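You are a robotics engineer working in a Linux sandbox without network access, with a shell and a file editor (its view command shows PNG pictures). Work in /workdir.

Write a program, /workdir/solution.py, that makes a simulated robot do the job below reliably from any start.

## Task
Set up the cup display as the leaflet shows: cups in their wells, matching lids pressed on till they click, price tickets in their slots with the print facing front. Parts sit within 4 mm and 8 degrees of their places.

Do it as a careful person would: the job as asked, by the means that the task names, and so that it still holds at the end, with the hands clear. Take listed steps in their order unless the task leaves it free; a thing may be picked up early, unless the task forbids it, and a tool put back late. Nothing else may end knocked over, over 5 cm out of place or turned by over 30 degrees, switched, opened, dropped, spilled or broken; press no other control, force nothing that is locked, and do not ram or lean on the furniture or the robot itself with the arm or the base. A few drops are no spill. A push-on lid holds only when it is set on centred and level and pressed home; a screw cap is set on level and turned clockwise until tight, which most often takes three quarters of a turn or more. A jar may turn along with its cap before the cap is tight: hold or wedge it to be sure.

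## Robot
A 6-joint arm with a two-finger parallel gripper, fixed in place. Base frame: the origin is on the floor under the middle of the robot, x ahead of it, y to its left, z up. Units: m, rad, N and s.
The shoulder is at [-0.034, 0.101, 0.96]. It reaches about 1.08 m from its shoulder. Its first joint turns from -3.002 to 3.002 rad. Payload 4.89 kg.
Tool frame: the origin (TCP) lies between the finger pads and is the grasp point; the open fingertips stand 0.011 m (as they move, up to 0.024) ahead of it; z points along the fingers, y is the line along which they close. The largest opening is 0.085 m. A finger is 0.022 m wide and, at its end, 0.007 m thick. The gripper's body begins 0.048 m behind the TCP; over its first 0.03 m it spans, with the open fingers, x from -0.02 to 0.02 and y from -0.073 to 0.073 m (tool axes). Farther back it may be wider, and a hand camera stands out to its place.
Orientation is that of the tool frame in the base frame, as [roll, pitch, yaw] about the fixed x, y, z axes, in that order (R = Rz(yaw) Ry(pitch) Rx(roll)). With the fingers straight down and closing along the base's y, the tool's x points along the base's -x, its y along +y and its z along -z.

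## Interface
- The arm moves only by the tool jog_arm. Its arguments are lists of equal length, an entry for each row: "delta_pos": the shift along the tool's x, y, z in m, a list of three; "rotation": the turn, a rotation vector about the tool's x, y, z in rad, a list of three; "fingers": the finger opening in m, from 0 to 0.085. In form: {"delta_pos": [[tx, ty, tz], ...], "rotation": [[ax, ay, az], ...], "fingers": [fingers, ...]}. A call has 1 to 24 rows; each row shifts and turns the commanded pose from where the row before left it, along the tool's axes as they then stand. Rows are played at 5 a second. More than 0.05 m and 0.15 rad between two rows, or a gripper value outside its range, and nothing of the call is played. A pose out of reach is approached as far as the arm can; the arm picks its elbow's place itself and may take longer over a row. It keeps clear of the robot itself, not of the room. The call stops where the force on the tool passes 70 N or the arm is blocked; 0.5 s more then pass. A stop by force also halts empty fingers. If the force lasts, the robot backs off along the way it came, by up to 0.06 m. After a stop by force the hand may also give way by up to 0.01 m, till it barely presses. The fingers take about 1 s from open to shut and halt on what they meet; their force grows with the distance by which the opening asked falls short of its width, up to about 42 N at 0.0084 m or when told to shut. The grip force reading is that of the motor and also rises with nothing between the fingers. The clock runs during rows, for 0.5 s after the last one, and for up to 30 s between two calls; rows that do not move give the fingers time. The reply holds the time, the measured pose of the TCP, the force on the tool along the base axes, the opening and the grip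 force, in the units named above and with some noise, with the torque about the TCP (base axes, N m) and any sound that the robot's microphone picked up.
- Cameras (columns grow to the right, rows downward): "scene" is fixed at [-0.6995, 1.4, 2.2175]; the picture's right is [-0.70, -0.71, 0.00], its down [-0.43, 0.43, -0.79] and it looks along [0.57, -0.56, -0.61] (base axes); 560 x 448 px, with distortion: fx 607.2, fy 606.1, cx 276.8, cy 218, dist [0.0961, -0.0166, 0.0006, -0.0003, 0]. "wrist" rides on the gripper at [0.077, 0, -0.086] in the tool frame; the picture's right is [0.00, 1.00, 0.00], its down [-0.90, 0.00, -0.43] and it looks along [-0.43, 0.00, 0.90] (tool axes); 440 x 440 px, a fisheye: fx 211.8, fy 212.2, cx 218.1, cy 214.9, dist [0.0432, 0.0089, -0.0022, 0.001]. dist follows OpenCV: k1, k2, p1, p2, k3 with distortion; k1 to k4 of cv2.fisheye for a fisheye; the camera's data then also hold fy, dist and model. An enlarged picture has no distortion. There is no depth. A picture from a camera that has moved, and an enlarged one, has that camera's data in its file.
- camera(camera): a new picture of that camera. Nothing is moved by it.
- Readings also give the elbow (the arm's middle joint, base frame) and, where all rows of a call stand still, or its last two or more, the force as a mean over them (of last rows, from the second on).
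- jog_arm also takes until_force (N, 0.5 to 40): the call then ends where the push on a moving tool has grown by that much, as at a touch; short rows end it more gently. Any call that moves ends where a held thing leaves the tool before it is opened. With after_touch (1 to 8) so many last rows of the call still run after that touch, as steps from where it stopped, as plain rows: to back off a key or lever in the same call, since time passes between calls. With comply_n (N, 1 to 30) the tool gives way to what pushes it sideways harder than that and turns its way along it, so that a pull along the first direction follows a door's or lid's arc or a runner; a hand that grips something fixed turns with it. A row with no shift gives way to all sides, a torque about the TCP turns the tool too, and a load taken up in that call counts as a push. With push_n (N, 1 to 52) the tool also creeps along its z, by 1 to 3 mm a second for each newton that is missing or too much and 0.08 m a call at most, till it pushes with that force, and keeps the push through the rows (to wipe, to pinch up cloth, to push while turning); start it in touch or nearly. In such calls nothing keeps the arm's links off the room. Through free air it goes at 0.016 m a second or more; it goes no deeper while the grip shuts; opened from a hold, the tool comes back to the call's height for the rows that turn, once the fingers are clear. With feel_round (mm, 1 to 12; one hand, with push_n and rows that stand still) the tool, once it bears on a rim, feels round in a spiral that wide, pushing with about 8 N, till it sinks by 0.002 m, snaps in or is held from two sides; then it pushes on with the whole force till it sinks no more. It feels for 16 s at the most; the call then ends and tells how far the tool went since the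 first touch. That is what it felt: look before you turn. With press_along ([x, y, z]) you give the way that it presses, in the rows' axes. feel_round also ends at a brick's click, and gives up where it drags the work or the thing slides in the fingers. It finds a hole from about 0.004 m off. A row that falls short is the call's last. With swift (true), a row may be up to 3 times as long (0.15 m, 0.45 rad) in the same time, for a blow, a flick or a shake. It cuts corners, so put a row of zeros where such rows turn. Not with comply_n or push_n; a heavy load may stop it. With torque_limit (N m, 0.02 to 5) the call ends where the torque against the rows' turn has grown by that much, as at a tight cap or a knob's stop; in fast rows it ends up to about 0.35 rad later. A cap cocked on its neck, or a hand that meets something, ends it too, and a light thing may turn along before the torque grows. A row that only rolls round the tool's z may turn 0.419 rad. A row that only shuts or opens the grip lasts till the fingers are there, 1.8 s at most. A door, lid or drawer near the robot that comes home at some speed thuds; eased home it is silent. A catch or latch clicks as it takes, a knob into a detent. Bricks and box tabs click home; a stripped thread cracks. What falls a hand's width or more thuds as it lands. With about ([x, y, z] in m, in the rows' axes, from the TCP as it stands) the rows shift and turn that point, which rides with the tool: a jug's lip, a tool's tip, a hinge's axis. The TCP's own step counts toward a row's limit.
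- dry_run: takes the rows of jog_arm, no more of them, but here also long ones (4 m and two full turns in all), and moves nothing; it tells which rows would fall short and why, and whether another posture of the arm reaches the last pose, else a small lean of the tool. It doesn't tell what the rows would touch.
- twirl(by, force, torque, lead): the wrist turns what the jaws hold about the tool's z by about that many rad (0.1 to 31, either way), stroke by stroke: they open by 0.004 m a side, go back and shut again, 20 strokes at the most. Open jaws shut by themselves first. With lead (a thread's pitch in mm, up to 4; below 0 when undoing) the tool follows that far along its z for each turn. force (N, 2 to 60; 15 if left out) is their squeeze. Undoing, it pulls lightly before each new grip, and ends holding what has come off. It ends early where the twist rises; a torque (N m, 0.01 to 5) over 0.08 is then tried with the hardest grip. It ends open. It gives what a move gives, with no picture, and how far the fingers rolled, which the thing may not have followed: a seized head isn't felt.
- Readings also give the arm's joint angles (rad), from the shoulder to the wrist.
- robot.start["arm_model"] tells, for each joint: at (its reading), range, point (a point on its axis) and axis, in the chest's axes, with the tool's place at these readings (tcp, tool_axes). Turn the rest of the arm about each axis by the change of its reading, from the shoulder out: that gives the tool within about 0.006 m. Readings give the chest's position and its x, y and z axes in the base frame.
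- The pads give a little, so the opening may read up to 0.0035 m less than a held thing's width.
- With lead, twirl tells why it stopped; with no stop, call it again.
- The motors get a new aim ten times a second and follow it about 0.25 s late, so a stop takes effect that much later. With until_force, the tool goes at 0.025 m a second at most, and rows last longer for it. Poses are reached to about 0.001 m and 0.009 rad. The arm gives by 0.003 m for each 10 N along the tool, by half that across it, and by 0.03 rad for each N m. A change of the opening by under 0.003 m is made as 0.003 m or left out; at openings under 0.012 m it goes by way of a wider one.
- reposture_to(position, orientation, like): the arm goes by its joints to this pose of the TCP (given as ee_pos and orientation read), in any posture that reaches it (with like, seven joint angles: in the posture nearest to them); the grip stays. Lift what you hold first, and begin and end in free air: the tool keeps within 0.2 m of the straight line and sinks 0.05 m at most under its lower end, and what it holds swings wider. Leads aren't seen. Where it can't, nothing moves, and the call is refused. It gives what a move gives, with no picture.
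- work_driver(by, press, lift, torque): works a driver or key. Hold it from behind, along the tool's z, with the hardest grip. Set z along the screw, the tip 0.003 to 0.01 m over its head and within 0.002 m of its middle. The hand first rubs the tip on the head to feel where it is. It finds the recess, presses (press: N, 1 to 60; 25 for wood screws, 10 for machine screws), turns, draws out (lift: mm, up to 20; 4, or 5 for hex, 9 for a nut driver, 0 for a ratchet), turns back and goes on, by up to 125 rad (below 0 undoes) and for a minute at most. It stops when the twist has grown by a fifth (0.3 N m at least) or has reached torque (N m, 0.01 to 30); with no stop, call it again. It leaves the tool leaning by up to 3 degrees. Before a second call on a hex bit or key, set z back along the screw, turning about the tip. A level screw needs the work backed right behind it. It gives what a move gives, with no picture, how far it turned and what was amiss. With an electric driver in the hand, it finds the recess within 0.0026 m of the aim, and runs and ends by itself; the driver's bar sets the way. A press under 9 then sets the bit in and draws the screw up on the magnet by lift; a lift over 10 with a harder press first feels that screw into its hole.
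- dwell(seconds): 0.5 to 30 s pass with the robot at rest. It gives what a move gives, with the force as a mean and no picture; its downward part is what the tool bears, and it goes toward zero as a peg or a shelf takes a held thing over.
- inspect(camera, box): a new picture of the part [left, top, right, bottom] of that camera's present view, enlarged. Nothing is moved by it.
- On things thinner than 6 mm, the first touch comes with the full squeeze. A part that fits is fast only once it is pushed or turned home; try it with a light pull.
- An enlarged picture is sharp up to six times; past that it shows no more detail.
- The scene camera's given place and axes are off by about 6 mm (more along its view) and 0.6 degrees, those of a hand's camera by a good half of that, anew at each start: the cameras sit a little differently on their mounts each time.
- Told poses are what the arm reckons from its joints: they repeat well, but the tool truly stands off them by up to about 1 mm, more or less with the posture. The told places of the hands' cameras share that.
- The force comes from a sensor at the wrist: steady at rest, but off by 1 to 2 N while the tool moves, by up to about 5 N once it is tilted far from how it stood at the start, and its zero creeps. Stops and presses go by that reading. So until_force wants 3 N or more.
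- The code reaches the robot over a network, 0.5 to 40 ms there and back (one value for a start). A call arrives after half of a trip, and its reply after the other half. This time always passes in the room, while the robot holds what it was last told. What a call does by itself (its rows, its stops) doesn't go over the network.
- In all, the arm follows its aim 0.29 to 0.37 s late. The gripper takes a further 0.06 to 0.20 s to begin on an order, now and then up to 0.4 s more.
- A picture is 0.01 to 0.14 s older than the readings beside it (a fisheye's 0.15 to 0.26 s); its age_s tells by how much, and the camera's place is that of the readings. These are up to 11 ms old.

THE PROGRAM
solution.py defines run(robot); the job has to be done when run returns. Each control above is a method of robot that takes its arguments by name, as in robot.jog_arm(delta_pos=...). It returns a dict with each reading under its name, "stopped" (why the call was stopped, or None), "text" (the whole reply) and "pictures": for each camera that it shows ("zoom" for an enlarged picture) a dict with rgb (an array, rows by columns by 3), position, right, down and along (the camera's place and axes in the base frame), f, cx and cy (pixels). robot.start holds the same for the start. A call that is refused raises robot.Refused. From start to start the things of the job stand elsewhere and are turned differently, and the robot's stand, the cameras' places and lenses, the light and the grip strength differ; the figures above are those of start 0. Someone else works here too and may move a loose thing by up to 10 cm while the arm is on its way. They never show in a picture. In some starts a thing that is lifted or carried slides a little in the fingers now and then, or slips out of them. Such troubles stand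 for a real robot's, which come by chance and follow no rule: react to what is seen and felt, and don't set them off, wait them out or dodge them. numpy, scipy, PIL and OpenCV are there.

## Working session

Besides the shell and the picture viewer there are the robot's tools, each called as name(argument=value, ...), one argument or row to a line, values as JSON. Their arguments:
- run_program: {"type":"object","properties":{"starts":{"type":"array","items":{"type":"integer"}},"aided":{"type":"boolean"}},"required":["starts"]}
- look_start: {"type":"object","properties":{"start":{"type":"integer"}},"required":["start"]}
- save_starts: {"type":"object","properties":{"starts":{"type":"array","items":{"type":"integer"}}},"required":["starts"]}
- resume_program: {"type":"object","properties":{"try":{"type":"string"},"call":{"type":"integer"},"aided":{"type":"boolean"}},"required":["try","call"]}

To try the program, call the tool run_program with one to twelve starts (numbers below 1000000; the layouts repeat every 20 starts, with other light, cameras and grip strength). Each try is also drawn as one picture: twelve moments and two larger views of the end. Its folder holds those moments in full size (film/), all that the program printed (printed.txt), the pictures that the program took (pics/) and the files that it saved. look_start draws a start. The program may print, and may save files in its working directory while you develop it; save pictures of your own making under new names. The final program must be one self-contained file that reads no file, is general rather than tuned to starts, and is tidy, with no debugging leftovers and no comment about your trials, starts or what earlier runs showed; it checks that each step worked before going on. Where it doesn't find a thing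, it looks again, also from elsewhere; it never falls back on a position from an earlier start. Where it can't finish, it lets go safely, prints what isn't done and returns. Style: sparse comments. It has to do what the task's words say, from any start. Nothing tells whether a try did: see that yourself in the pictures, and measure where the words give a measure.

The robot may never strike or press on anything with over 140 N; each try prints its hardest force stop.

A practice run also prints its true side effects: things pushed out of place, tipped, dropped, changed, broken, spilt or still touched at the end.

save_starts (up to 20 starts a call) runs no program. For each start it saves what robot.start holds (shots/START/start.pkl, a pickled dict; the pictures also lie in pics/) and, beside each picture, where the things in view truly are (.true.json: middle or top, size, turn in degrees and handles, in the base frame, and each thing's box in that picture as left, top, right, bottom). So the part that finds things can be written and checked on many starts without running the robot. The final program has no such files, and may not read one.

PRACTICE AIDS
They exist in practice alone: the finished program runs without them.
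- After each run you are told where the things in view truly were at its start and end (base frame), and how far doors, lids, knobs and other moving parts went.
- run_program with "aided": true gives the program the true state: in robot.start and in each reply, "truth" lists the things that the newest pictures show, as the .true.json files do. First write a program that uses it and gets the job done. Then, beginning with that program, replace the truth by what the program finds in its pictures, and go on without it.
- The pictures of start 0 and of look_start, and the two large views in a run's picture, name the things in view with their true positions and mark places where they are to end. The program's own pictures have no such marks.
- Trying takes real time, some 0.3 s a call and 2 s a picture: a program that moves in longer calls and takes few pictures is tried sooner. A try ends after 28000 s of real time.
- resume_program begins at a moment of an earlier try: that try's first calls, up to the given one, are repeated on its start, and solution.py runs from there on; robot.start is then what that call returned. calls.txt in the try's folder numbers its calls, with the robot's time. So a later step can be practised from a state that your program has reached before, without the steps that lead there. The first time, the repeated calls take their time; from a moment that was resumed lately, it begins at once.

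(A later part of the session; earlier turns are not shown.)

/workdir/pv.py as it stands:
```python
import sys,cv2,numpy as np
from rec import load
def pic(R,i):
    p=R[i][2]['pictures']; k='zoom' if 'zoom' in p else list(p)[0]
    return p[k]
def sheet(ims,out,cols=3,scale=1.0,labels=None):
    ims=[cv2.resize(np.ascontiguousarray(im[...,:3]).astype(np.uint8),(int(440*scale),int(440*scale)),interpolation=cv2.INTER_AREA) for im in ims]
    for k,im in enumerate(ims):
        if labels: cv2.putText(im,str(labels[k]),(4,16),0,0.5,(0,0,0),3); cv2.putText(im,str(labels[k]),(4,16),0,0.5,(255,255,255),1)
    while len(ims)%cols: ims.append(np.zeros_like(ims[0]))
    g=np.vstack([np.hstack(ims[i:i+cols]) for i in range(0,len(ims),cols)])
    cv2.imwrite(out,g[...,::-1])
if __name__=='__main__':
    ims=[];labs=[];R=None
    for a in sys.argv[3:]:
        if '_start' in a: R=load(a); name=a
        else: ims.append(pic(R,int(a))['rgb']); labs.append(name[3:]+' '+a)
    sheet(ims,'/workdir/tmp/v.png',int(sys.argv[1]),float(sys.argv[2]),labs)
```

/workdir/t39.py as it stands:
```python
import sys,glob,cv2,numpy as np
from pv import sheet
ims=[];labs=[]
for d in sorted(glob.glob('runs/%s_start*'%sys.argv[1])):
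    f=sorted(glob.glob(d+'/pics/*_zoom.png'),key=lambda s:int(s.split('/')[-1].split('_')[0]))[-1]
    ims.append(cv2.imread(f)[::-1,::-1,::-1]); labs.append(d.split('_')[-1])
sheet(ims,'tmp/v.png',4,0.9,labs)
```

View /workdir/tmp/v.png

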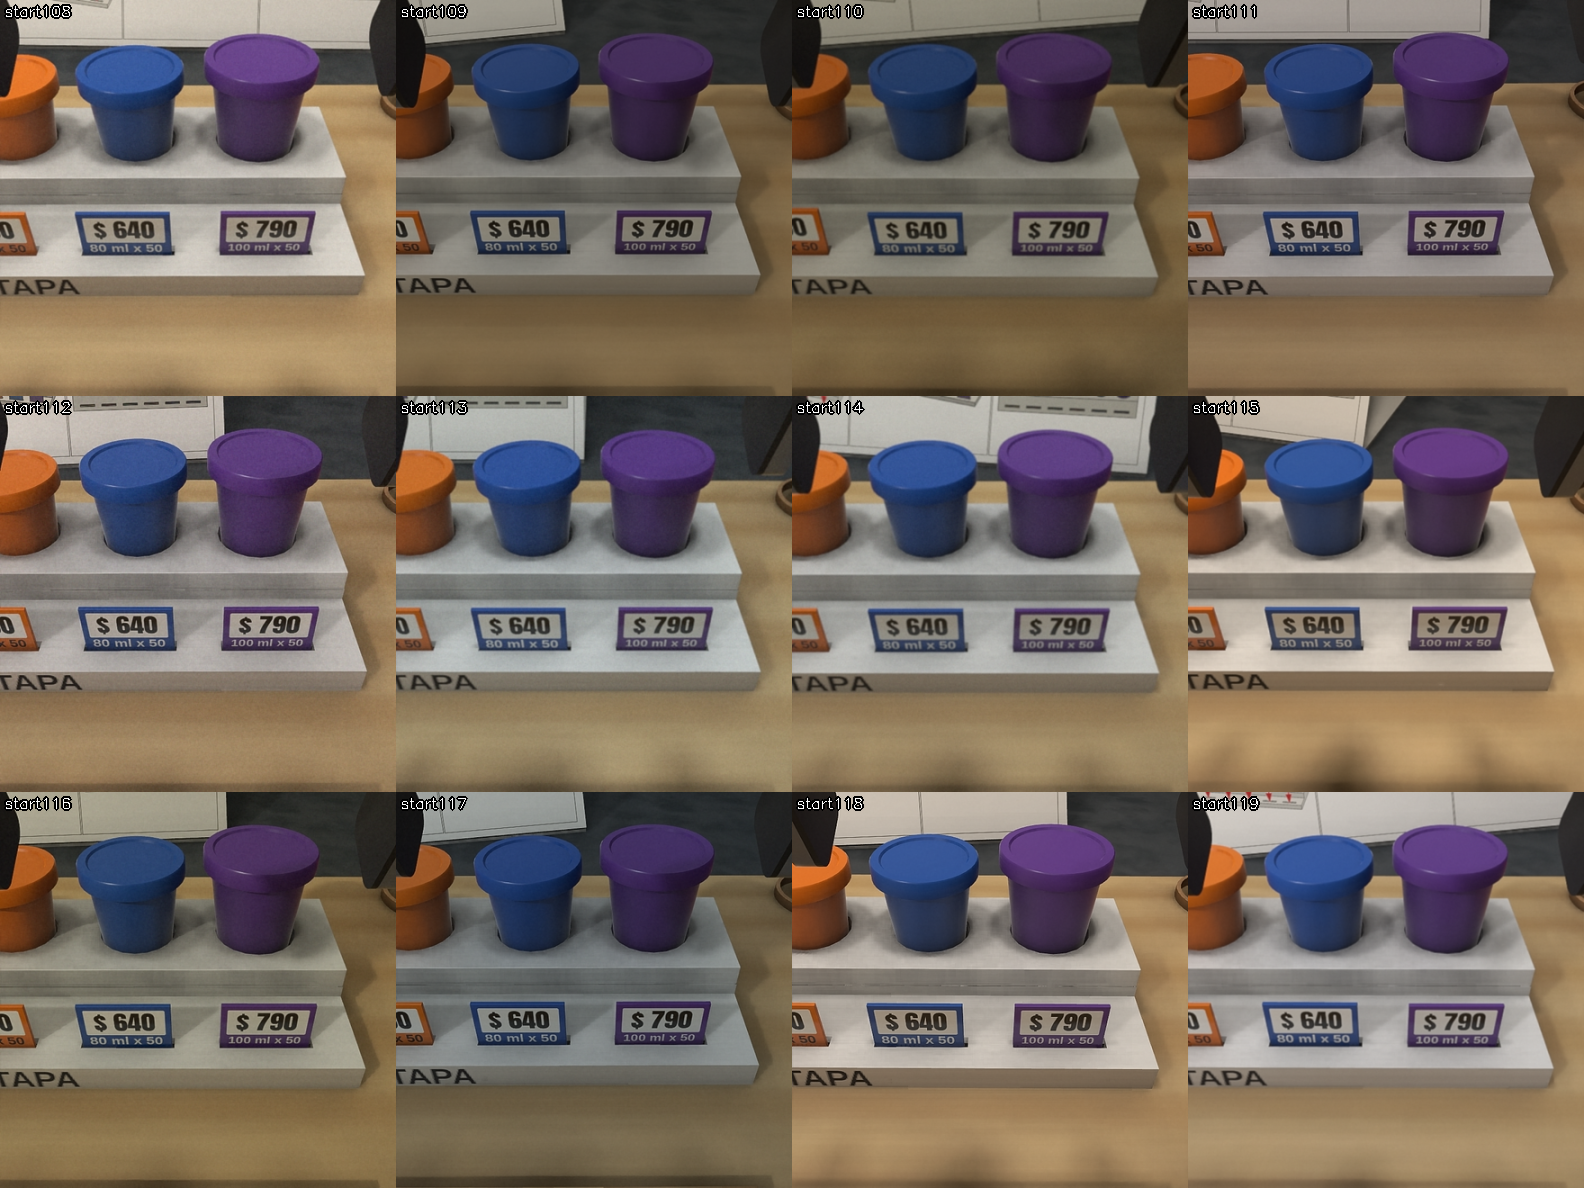

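run_program(
  starts=[120,121,122,123,124,125,126,127],
)

```text
start 120: the program ran to its end; ended at 525 s after 540 calls; force stops 0; side effects: none; picture: runs/036_start120/film.png
truly, at the start (base frame, m): yellow cup middle [0.555, 0.49, 0.749], turned -90.0 degrees; red cup middle [0.47, 0.407, 0.752], turned -90.0 degrees; green cup middle [0.626, 0.389, 0.754], turned 16.0 degrees; orange cup middle [0.468, 0.481, 0.757], turned -63.0 degrees; blue cup middle [0.64, 0.49, 0.76], turned -90.0 degrees; purple cup middle [0.555, 0.407, 0.762], turned -90.0 degrees; yellow price ticket middle [0.467, 0.165, 0.752], turned -90.0 degrees; red price ticket middle [0.467, 0.034, 0.752], turned -90.0 degrees; green price ticket middle [0.467, 0.295, 0.752], turned -90.0 degrees; orange price ticket middle [0.467, -0.031, 0.752], turned -90.0 degrees; blue price ticket middle [0.467, 0.099, 0.752], turned -90.0 degrees; purple price ticket middle [0.467, 0.23, 0.752], turned -90.0 degrees; yellow lid middle [0.465, -0.228, 0.737], turned -90.0 degrees; red lid middle [0.639, -0.228, 0.737], turned -90.0 degrees; green lid middle [0.552, -0.143, 0.737], turned -90.0 degrees; orange lid middle [0.639, -0.143, 0.737], turned -90.0 degrees
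truly, at the end (base frame, m): yellow cup middle [0.62, 0.302, 0.771], turned -90.0 degrees; red cup middle [0.621, 0.233, 0.774], turned -90.0 degrees; green cup middle [0.621, 0.165, 0.776], turned 15.0 degrees; orange cup middle [0.621, 0.098, 0.779], turned -62.0 degrees; blue cup middle [0.62, 0.03, 0.782], turned -90.0 degrees; purple cup middle [0.622, -0.038, 0.784], turned -138.0 degrees; yellow price ticket middle [0.551, 0.301, 0.755], turned -90.0 degrees; red price ticket middle [0.551, 0.233, 0.755], turned -90.0 degrees; green price ticket middle [0.551, 0.166, 0.755], turned -90.0 degrees; orange price ticket middle [0.552, 0.098, 0.755], turned -90.0 degrees; blue price ticket middle [0.551, 0.03, 0.755], turned -90.0 degrees; purple price ticket middle [0.551, -0.037, 0.755], turned -90.0 degrees; yellow lid middle [0.62, 0.302, 0.787], turned -90.0 degrees; red lid middle [0.621, 0.233, 0.792], turned -82.0 degrees; green lid middle [0.621, 0.165, 0.797], turned -90.0 degrees; orange lid middle [0.621, 0.098, 0.803], turned -123.0 degrees
The display is set up.

start 121: the program ran to its end; ended at 513 s after 527 calls; force stops 0; side effects: none; picture: runs/036_start121/film.png
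truly, at the start (base frame, m): yellow cup middle [0.636, 0.472, 0.749], turned 77.0 degrees; red cup middle [0.57, 0.407, 0.752], turned -90.0 degrees; green cup middle [0.74, 0.407, 0.754], turned -90.0 degrees; orange cup middle [0.57, 0.49, 0.757], turned -90.0 degrees; blue cup middle [0.74, 0.49, 0.76], turned -90.0 degrees; purple cup middle [0.655, 0.407, 0.762], turned -90.0 degrees; yellow price ticket middle [0.567, 0.165, 0.752], turned -90.0 degrees; red price ticket middle [0.567, 0.034, 0.752], turned -90.0 degrees; green price ticket middle [0.567, 0.295, 0.752], turned -90.0 degrees; orange price ticket middle [0.567, -0.031, 0.752], turned -90.0 degrees; blue price ticket middle [0.567, 0.099, 0.752], turned -90.0 degrees; purple price ticket middle [0.567, 0.23, 0.752], turned -90.0 degrees; yellow lid middle [0.565, -0.228, 0.737], turned -90.0 degrees; red lid middle [0.739, -0.228, 0.737], turned -90.0 degrees; green lid middle [0.652, -0.143, 0.737], turned -90.0 degrees; orange lid middle [0.739, -0.143, 0.737], turned -90.0 degrees
truly, at the end (base frame, m): yellow cup middle [0.72, 0.301, 0.771], turned 76.0 degrees; red cup middle [0.721, 0.233, 0.774], turned -89.0 degrees; green cup middle [0.72, 0.165, 0.776], turned -90.0 degrees; orange cup middle [0.721, 0.098, 0.779], turned -88.0 degrees; blue cup middle [0.72, 0.03, 0.782], turned -90.0 degrees; purple cup middle [0.722, -0.038, 0.784], turned -89.0 degrees; yellow price ticket middle [0.651, 0.302, 0.755], turned -90.0 degrees; red price ticket middle [0.651, 0.234, 0.755], turned -90.0 degrees; green price ticket middle [0.651, 0.167, 0.755], turned -90.0 degrees; orange price ticket middle [0.651, 0.098, 0.755], turned -90.0 degrees; blue price ticket middle [0.651, 0.03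, 0.755], turned -90.0 degrees; purple price ticket middle [0.651, -0.037, 0.755], turned -90.0 degrees; yellow lid middle [0.72, 0.301, 0.787], turned -90.0 degrees; red lid middle [0.721, 0.233, 0.792], turned -57.0 degrees; green lid middle [0.72, 0.165, 0.797], turned -90.0 degrees; orange lid middle [0.721, 0.098, 0.803], turned -128.0 degrees
The display is set up.

start 122: the program ran to its end; ended at 493 s after 514 calls; force stops 0; side effects: none; picture: runs/036_start122/film.png
truly, at the start (base frame, m): yellow cup middle [0.705, 0.54, 0.749], turned -90.0 degrees; red cup middle [0.606, 0.475, 0.752], turned -46.0 degrees; green cup middle [0.79, 0.457, 0.754], turned -90.0 degrees; orange cup middle [0.62, 0.54, 0.757], turned -90.0 degrees; blue cup middle [0.79, 0.54, 0.76], turned -90.0 degrees; purple cup middle [0.705, 0.457, 0.762], turned -90.0 degrees; yellow price ticket middle [0.617, 0.215, 0.752], turned -90.0 degrees; red price ticket middle [0.617, 0.084, 0.752], turned -90.0 degrees; green price ticket middle [0.617, 0.345, 0.752], turned -90.0 degrees; orange price ticket middle [0.617, 0.019, 0.752], turned -90.0 degrees; blue price ticket middle [0.617, 0.149, 0.752], turned -90.0 degrees; purple price ticket middle [0.617, 0.28, 0.752], turned -90.0 degrees; yellow lid middle [0.615, -0.178, 0.737], turned -90.0 degrees; red lid middle [0.789, -0.178, 0.737], turned -90.0 degrees; green lid middle [0.702, -0.093, 0.737], turned -90.0 degrees; orange lid middle [0.789, -0.093, 0.737], turned -90.0 degrees
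truly, at the end (base frame, m): yellow cup middle [0.772, 0.352, 0.771], turned -89.0 degrees; red cup middle [0.771, 0.284, 0.774], turned -45.0 degrees; green cup middle [0.77, 0.215, 0.776], turned -90.0 degrees; orange cup middle [0.77, 0.148, 0.779], turned -90.0 degrees; blue cup middle [0.772, 0.081, 0.782], turned -60.0 degrees; purple cup middle [0.772, 0.013, 0.784], turned -91.0 degrees; yellow price ticket middle [0.702, 0.352, 0.755], turned -90.0 degrees; red price ticket middle [0.701, 0.285, 0.755], turned -90.0 degrees; green price ticket middle [0.701, 0.216, 0.755], turned -90.0 degrees; orange price ticket middle [0.701, 0.149, 0.755], turned -90.0 degrees; blue price ticket middle [0.701, 0.081, 0.755], turned -90.0 degrees; purple price ticket middle [0.701, 0.013, 0.755], turned -90.0 degrees; yellow lid middle [0.772, 0.352, 0.787], turned -90.0 degrees; red lid middle [0.771, 0.284, 0.792], turned -59.0 degrees; green lid middle [0.77, 0.215, 0.797], turned -90.0 degrees; orange lid middle [0.77, 0.148, 0.803], turned -130.0 degrees
The display is set up.

start 123: the program ran to its end; ended at 510 s after 517 calls; force stops 0; side effects: none; picture: runs/036_start123/film.png
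truly, at the start (base frame, m): yellow cup middle [0.705, 0.34, 0.749], turned -90.0 degrees; red cup middle [0.62, 0.257, 0.752], turned -90.0 degrees; green cup middle [0.782, 0.272, 0.754], turned -169.0 degrees; orange cup middle [0.62, 0.34, 0.757], turned -90.0 degrees; blue cup middle [0.79, 0.34, 0.76], turned -90.0 degrees; purple cup middle [0.705, 0.257, 0.762], turned -90.0 degrees; yellow price ticket middle [0.617, 0.015, 0.752], turned -90.0 degrees; red price ticket middle [0.617, -0.116, 0.752], turned -90.0 degrees; green price ticket middle [0.617, 0.145, 0.752], turned -90.0 degrees; orange price ticket middle [0.617, -0.181, 0.752], turned -90.0 degrees; blue price ticket middle [0.617, -0.051, 0.752], turned -90.0 degrees; purple price ticket middle [0.617, 0.08, 0.752], turned -90.0 degrees; yellow lid middle [0.615, -0.378, 0.737], turned -90.0 degrees; red lid middle [0.795, -0.364, 0.737], turned -81.0 degrees; green lid middle [0.702, -0.293, 0.737], turned -90.0 degrees; orange lid middle [0.789, -0.293, 0.737], turned -90.0 degrees
truly, at the end (base frame, m): yellow cup middle [0.772, 0.152, 0.771], turned -90.0 degrees; red cup middle [0.772, 0.083, 0.774], turned -90.0 degrees; green cup middle [0.77, 0.016, 0.776], turned -169.0 degrees; orange cup middle [0.772, -0.052, 0.779], turned -90.0 degrees; blue cup middle [0.772, -0.12, 0.782], turned -91.0 degrees; purple cup middle [0.772, -0.187, 0.784], turned -89.0 degrees; yellow price ticket middle [0.701, 0.152, 0.755], turned -90.0 degrees; red price ticket middle [0.701, 0.084, 0.755], turned -90.0 degrees; green price ticket middle [0.701, 0.016, 0.755], turned -90.0 degrees; orange price ticket middle [0.701, -0.052, 0.755], turned -90.0 degrees; blue price ticket middle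 [0.701, -0.12, 0.755], turned -90.0 degrees; purple price ticket middle [0.701, -0.187, 0.755], turned -90.0 degrees; yellow lid middle [0.772, 0.152, 0.787], turned -90.0 degrees; red lid middle [0.772, 0.083, 0.792], turned 179.0 degrees; green lid middle [0.77, 0.016, 0.797], turned -90.0 degrees; orange lid middle [0.772, -0.052, 0.803], turned -130.0 degrees
The display is set up.

start 124: the program ran to its end; ended at 537 s after 542 calls; force stops 0; side effects: none; picture: runs/036_start124/film.png
truly, at the start (base frame, m): yellow cup middle [0.605, 0.44, 0.749], turned -90.0 degrees; red cup middle [0.502, 0.344, 0.752], turned 43.0 degrees; green cup middle [0.69, 0.357, 0.754], turned -90.0 degrees; orange cup middle [0.52, 0.44, 0.757], turned -90.0 degrees; blue cup middle [0.69, 0.44, 0.76], turned -90.0 degrees; purple cup middle [0.605, 0.357, 0.762], turned -90.0 degrees; yellow price ticket middle [0.517, 0.115, 0.752], turned -90.0 degrees; red price ticket middle [0.517, -0.016, 0.752], turned -90.0 degrees; green price ticket middle [0.517, 0.245, 0.752], turned -90.0 degrees; orange price ticket middle [0.517, -0.081, 0.752], turned -90.0 degrees; blue price ticket middle [0.517, 0.049, 0.752], turned -90.0 degrees; purple price ticket middle [0.517, 0.18, 0.752], turned -90.0 degrees; yellow lid middle [0.515, -0.278, 0.737], turned -90.0 degrees; red lid middle [0.689, -0.278, 0.737], turned -90.0 degrees; green lid middle [0.602, -0.193, 0.737], turned -90.0 degrees; orange lid middle [0.689, -0.193, 0.737], turned -90.0 degrees
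truly, at the end (base frame, m): yellow cup middle [0.672, 0.252, 0.771], turned -88.0 degrees; red cup middle [0.67, 0.183, 0.774], turned 43.0 degrees; green cup middle [0.67, 0.117, 0.776], turned -90.0 degrees; orange cup middle [0.671, 0.048, 0.779], turned -88.0 degrees; blue cup middle [0.67, -0.02, 0.782], turned -90.0 degrees; purple cup middle [0.672, -0.088, 0.784], turned -90.0 degrees; yellow price ticket middle [0.601, 0.251, 0.755], turned -90.0 degrees; red price ticket middle [0.601, 0.184, 0.755], turned -90.0 degrees; green price ticket middle [0.601, 0.116, 0.755], turned -90.0 degrees; orange price ticket middle [0.601, 0.049, 0.755], turned -90.0 degrees; blue price ticket middle [0.601, -0.02, 0.755], turned -90.0 degrees; purple price ticket middle [0.601, -0.087, 0.755], turned -90.0 degrees; yellow lid middle [0.672, 0.252, 0.787], turned -146.0 degrees; red lid middle [0.67, 0.183, 0.792], turned -70.0 degrees; green lid middle [0.67, 0.117, 0.797], turned -90.0 degrees; orange lid middle [0.671, 0.048, 0.803], turned -127.0 degrees
red ticket: the way was cut short: stopped in row 4: the held thing left the tool; the commanded pose is now the measured one
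The display is set up.

start 125: the program ran to its end; ended at 503 s after 490 calls; force stops 0; side effects: none; picture: runs/036_start125/film.png
truly, at the start (base frame, m): yellow cup middle [0.555, 0.49, 0.749], turned -90.0 degrees; red cup middle [0.47, 0.407, 0.752], turned -90.0 degrees; green cup middle [0.64, 0.407, 0.754], turned -90.0 degrees; orange cup middle [0.47, 0.49, 0.757], turned -90.0 degrees; blue cup middle [0.64, 0.49, 0.76], turned -90.0 degrees; purple cup middle [0.555, 0.407, 0.762], turned -90.0 degrees; yellow price ticket middle [0.467, 0.165, 0.752], turned -90.0 degrees; red price ticket middle [0.467, 0.034, 0.752], turned -90.0 degrees; green price ticket middle [0.467, 0.295, 0.752], turned -90.0 degrees; orange price ticket middle [0.467, -0.031, 0.752], turned -90.0 degrees; blue price ticket middle [0.467, 0.099, 0.752], turned -90.0 degrees; purple price ticket middle [0.467, 0.23, 0.752], turned -90.0 degrees; yellow lid middle [0.465, -0.228, 0.737], turned -90.0 degrees; red lid middle [0.631, -0.246, 0.737], turned 141.0 degrees; green lid middle [0.552, -0.143, 0.737], turned -90.0 degrees; orange lid middle [0.639, -0.143, 0.737], turned -90.0 degrees
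truly, at the end (base frame, m): yellow cup middle [0.621, 0.302, 0.771], turned -90.0 degrees; red cup middle [0.621, 0.234, 0.774], turned -90.0 degrees; green cup middle [0.621, 0.166, 0.776], turned -90.0 degrees; orange cup middle [0.621, 0.099, 0.779], turned -90.0 degrees; blue cup middle [0.621, 0.03, 0.782], turned -87.0 degrees; purple cup middle [0.622, -0.038, 0.784], turned -92.0 degrees; yellow price ticket middle [0.551, 0.302, 0.755], turned -90.0 degrees; red price ticket middle [0.551, 0.234, 0.755], turned -90.0 degrees; green price ticket middle [0.551, 0.166, 0.755], turned -90.0 degrees; orange price ticket middle [0.551, 0.098, 0.755], turned -90.0 degrees; blue price ticket middle [0.551, 0.031, 0.755], turned -90.0 degrees; purple price ticket middle [0.551, -0.037, 0.755], turned -90.0 degrees; yellow lid middle [0.621, 0.302, 0.787], turned -130.0 degrees; red lid middle [0.621, 0.234, 0.792], turned 141.0 degrees; green lid middle [0.621, 0.166, 0.797], turned -80.0 degrees; orange lid middle [0.621, 0.099, 0.803], turned -130.0 degrees
The display is set up.

start 126: the program ran to its end; ended at 503 s after 506 calls; force stops 0; side effects: none; picture: runs/036_start126/film.png
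truly, at the start (base frame, m): yellow cup middle [0.655, 0.39, 0.749], turned -90.0 degrees; red cup middle [0.57, 0.307, 0.752], turned -90.0 degrees; green cup middle [0.754, 0.321, 0.754], turned -56.0 degrees; orange cup middle [0.561, 0.378, 0.757], turned -9.0 degrees; blue cup middle [0.74, 0.39, 0.76], turned -90.0 degrees; purple cup middle [0.655, 0.307, 0.762], turned -90.0 degrees; yellow price ticket middle [0.567, 0.065, 0.752], turned -90.0 degrees; red price ticket middle [0.567, -0.066, 0.752], turned -90.0 degrees; green price ticket middle [0.567, 0.195, 0.752], turned -90.0 degrees; orange price ticket middle [0.567, -0.131, 0.752], turned -90.0 degrees; blue price ticket middle [0.567, -0.001, 0.752], turned -90.0 degrees; purple price ticket middle [0.567, 0.13, 0.752], turned -90.0 degrees; yellow lid middle [0.565, -0.328, 0.737], turned -90.0 degrees; red lid middle [0.739, -0.328, 0.737], turned -90.0 degrees; green lid middle [0.652, -0.243, 0.737], turned -90.0 degrees; orange lid middle [0.739, -0.243, 0.737], turned -90.0 degrees
truly, at the end (base frame, m): yellow cup middle [0.72, 0.201, 0.771], turned -90.0 degrees; red cup middle [0.721, 0.133, 0.774], turned -90.0 degrees; green cup middle [0.722, 0.066, 0.776], turned -56.0 degrees; orange cup middle [0.72, -0.001, 0.779], turned -9.0 degrees; blue cup middle [0.72, -0.07, 0.782], turned -91.0 degrees; purple cup middle [0.722, -0.138, 0.784], turned -90.0 degrees; yellow price ticket middle [0.651, 0.201, 0.755], turned -90.0 degrees; red price ticket middle [0.651, 0.134, 0.755], turned -90.0 degrees; green price ticket middle [0.651, 0.066, 0.755], turned -90.0 degrees; orange price ticket middle [0.651, -0.002, 0.755], turned -90.0 degrees; blue price ticket middle [0.651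, -0.07, 0.755], turned -90.0 degrees; purple price ticket middle [0.651, -0.137, 0.755], turned -90.0 degrees; yellow lid middle [0.72, 0.201, 0.787], turned -90.0 degrees; red lid middle [0.721, 0.133, 0.792], turned -60.0 degrees; green lid middle [0.722, 0.066, 0.797], turned -80.0 degrees; orange lid middle [0.72, -0.001, 0.803], turned -130.0 degrees
The display is set up.

start 127: the program ran to its end; ended at 541 s after 537 calls; force stops 0; side effects: none; picture: runs/036_start127/film.png
truly, at the start (base frame, m): yellow cup middle [0.7, 0.402, 0.749], turned -145.0 degrees; red cup middle [0.62, 0.307, 0.752], turned -90.0 degrees; green cup middle [0.79, 0.307, 0.754], turned -90.0 degrees; orange cup middle [0.62, 0.39, 0.757], turned -90.0 degrees; blue cup middle [0.79, 0.39, 0.76], turned -90.0 degrees; purple cup middle [0.691, 0.304, 0.762], turned 12.0 degrees; yellow price ticket middle [0.617, 0.065, 0.752], turned -90.0 degrees; red price ticket middle [0.617, -0.066, 0.752], turned -90.0 degrees; green price ticket middle [0.617, 0.195, 0.752], turned -90.0 degrees; orange price ticket middle [0.617, -0.131, 0.752], turned -90.0 degrees; blue price ticket middle [0.617, -0.001, 0.752], turned -90.0 degrees; purple price ticket middle [0.617, 0.13, 0.752], turned -90.0 degrees; yellow lid middle [0.615, -0.328, 0.737], turned -90.0 degrees; red lid middle [0.789, -0.328, 0.737], turned -90.0 degrees; green lid middle [0.702, -0.243, 0.737], turned -90.0 degrees; orange lid middle [0.789, -0.243, 0.737], turned -90.0 degrees
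truly, at the end (base frame, m): yellow cup middle [0.771, 0.202, 0.771], turned -144.0 degrees; red cup middle [0.771, 0.135, 0.774], turned -96.0 degrees; green cup middle [0.77, 0.066, 0.776], turned -90.0 degrees; orange cup middle [0.771, -0.001, 0.779], turned -88.0 degrees; blue cup middle [0.771, -0.07, 0.782], turned -92.0 degrees; purple cup middle [0.772, -0.137, 0.784], turned 12.0 degrees; yellow price ticket middle [0.701, 0.202, 0.755], turned -90.0 degrees; red price ticket middle [0.701, 0.135, 0.755], turned -90.0 degrees; green price ticket middle [0.701, 0.066, 0.755], turned -90.0 degrees; orange price ticket middle [0.701, -0.001, 0.755], turned -90.0 degrees; blue price ticket middle [0.701, -0.069, 0.755], turned -90.0 degrees; purple price ticket middle [0.701, -0.137, 0.755], turned -90.0 degrees; yellow lid middle [0.771, 0.202, 0.787], turned -90.0 degrees; red lid middle [0.771, 0.135, 0.792], turned -59.0 degrees; green lid middle [0.77, 0.066, 0.797], turned -90.0 degrees; orange lid middle [0.771, -0.001, 0.803], turned -124.0 degrees
The display is set up.
```

```bash
cd /workdir && python3 t39.py 036 && cmp solution.py runs/036_start127/solution.py && cmp solution.py runs/035_start108/solution.py && echo same; cat runs/03[56]_start*/printed.txt | cut -c1-70 | sort | uniq -c
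```

```text
same
     20 The display is set up.
      1 purple ticket: the way was cut short: stopped in row 4: the held thing
      1 red cup: the way was cut short: stopped in row 5: the held thing left 
      2 red ticket: the way was cut short: stopped in row 4: the held thing le
```

View /workdir/tmp/v.png

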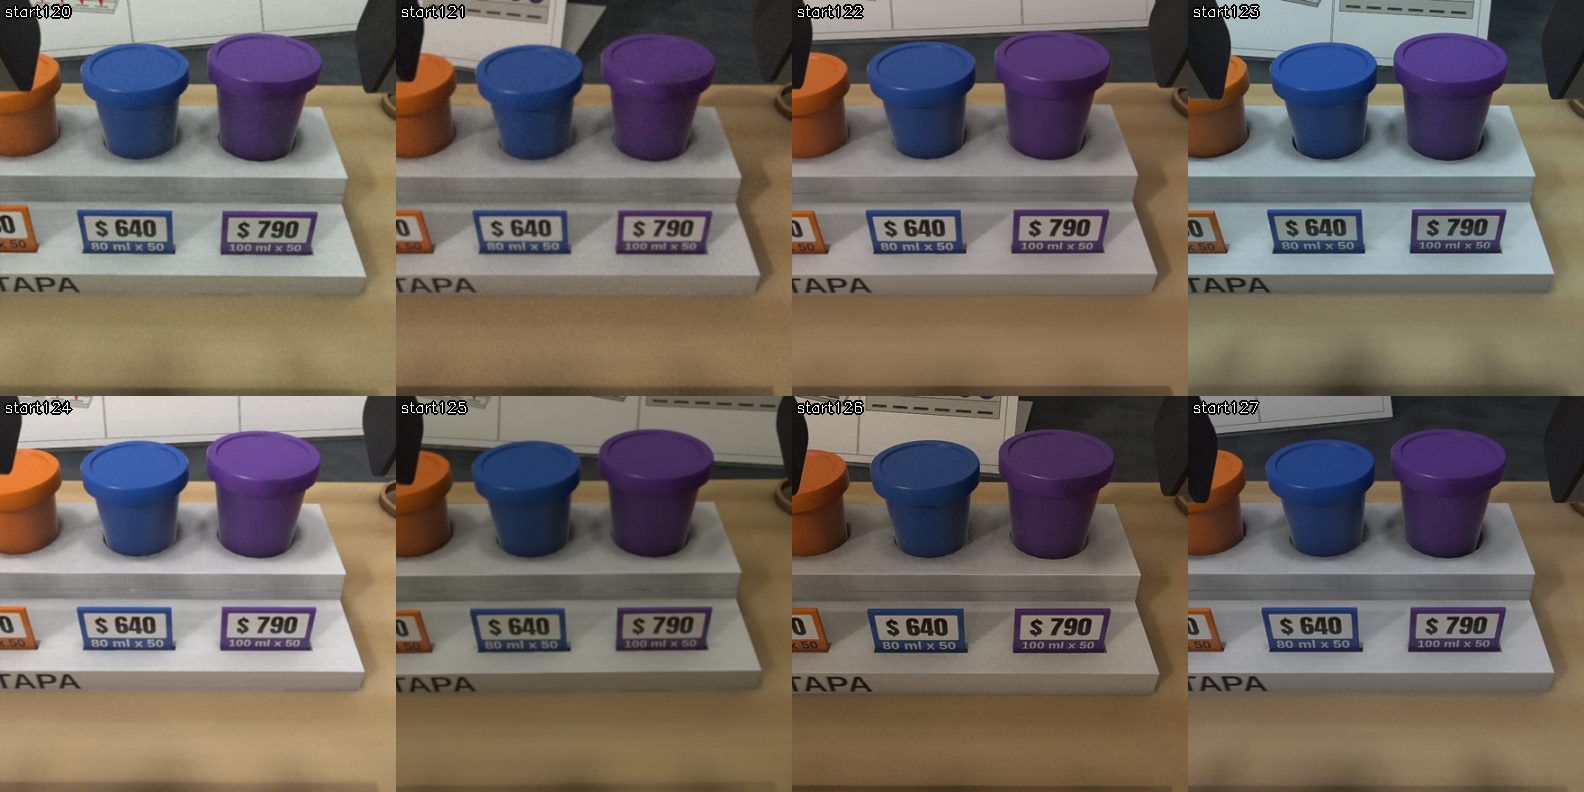

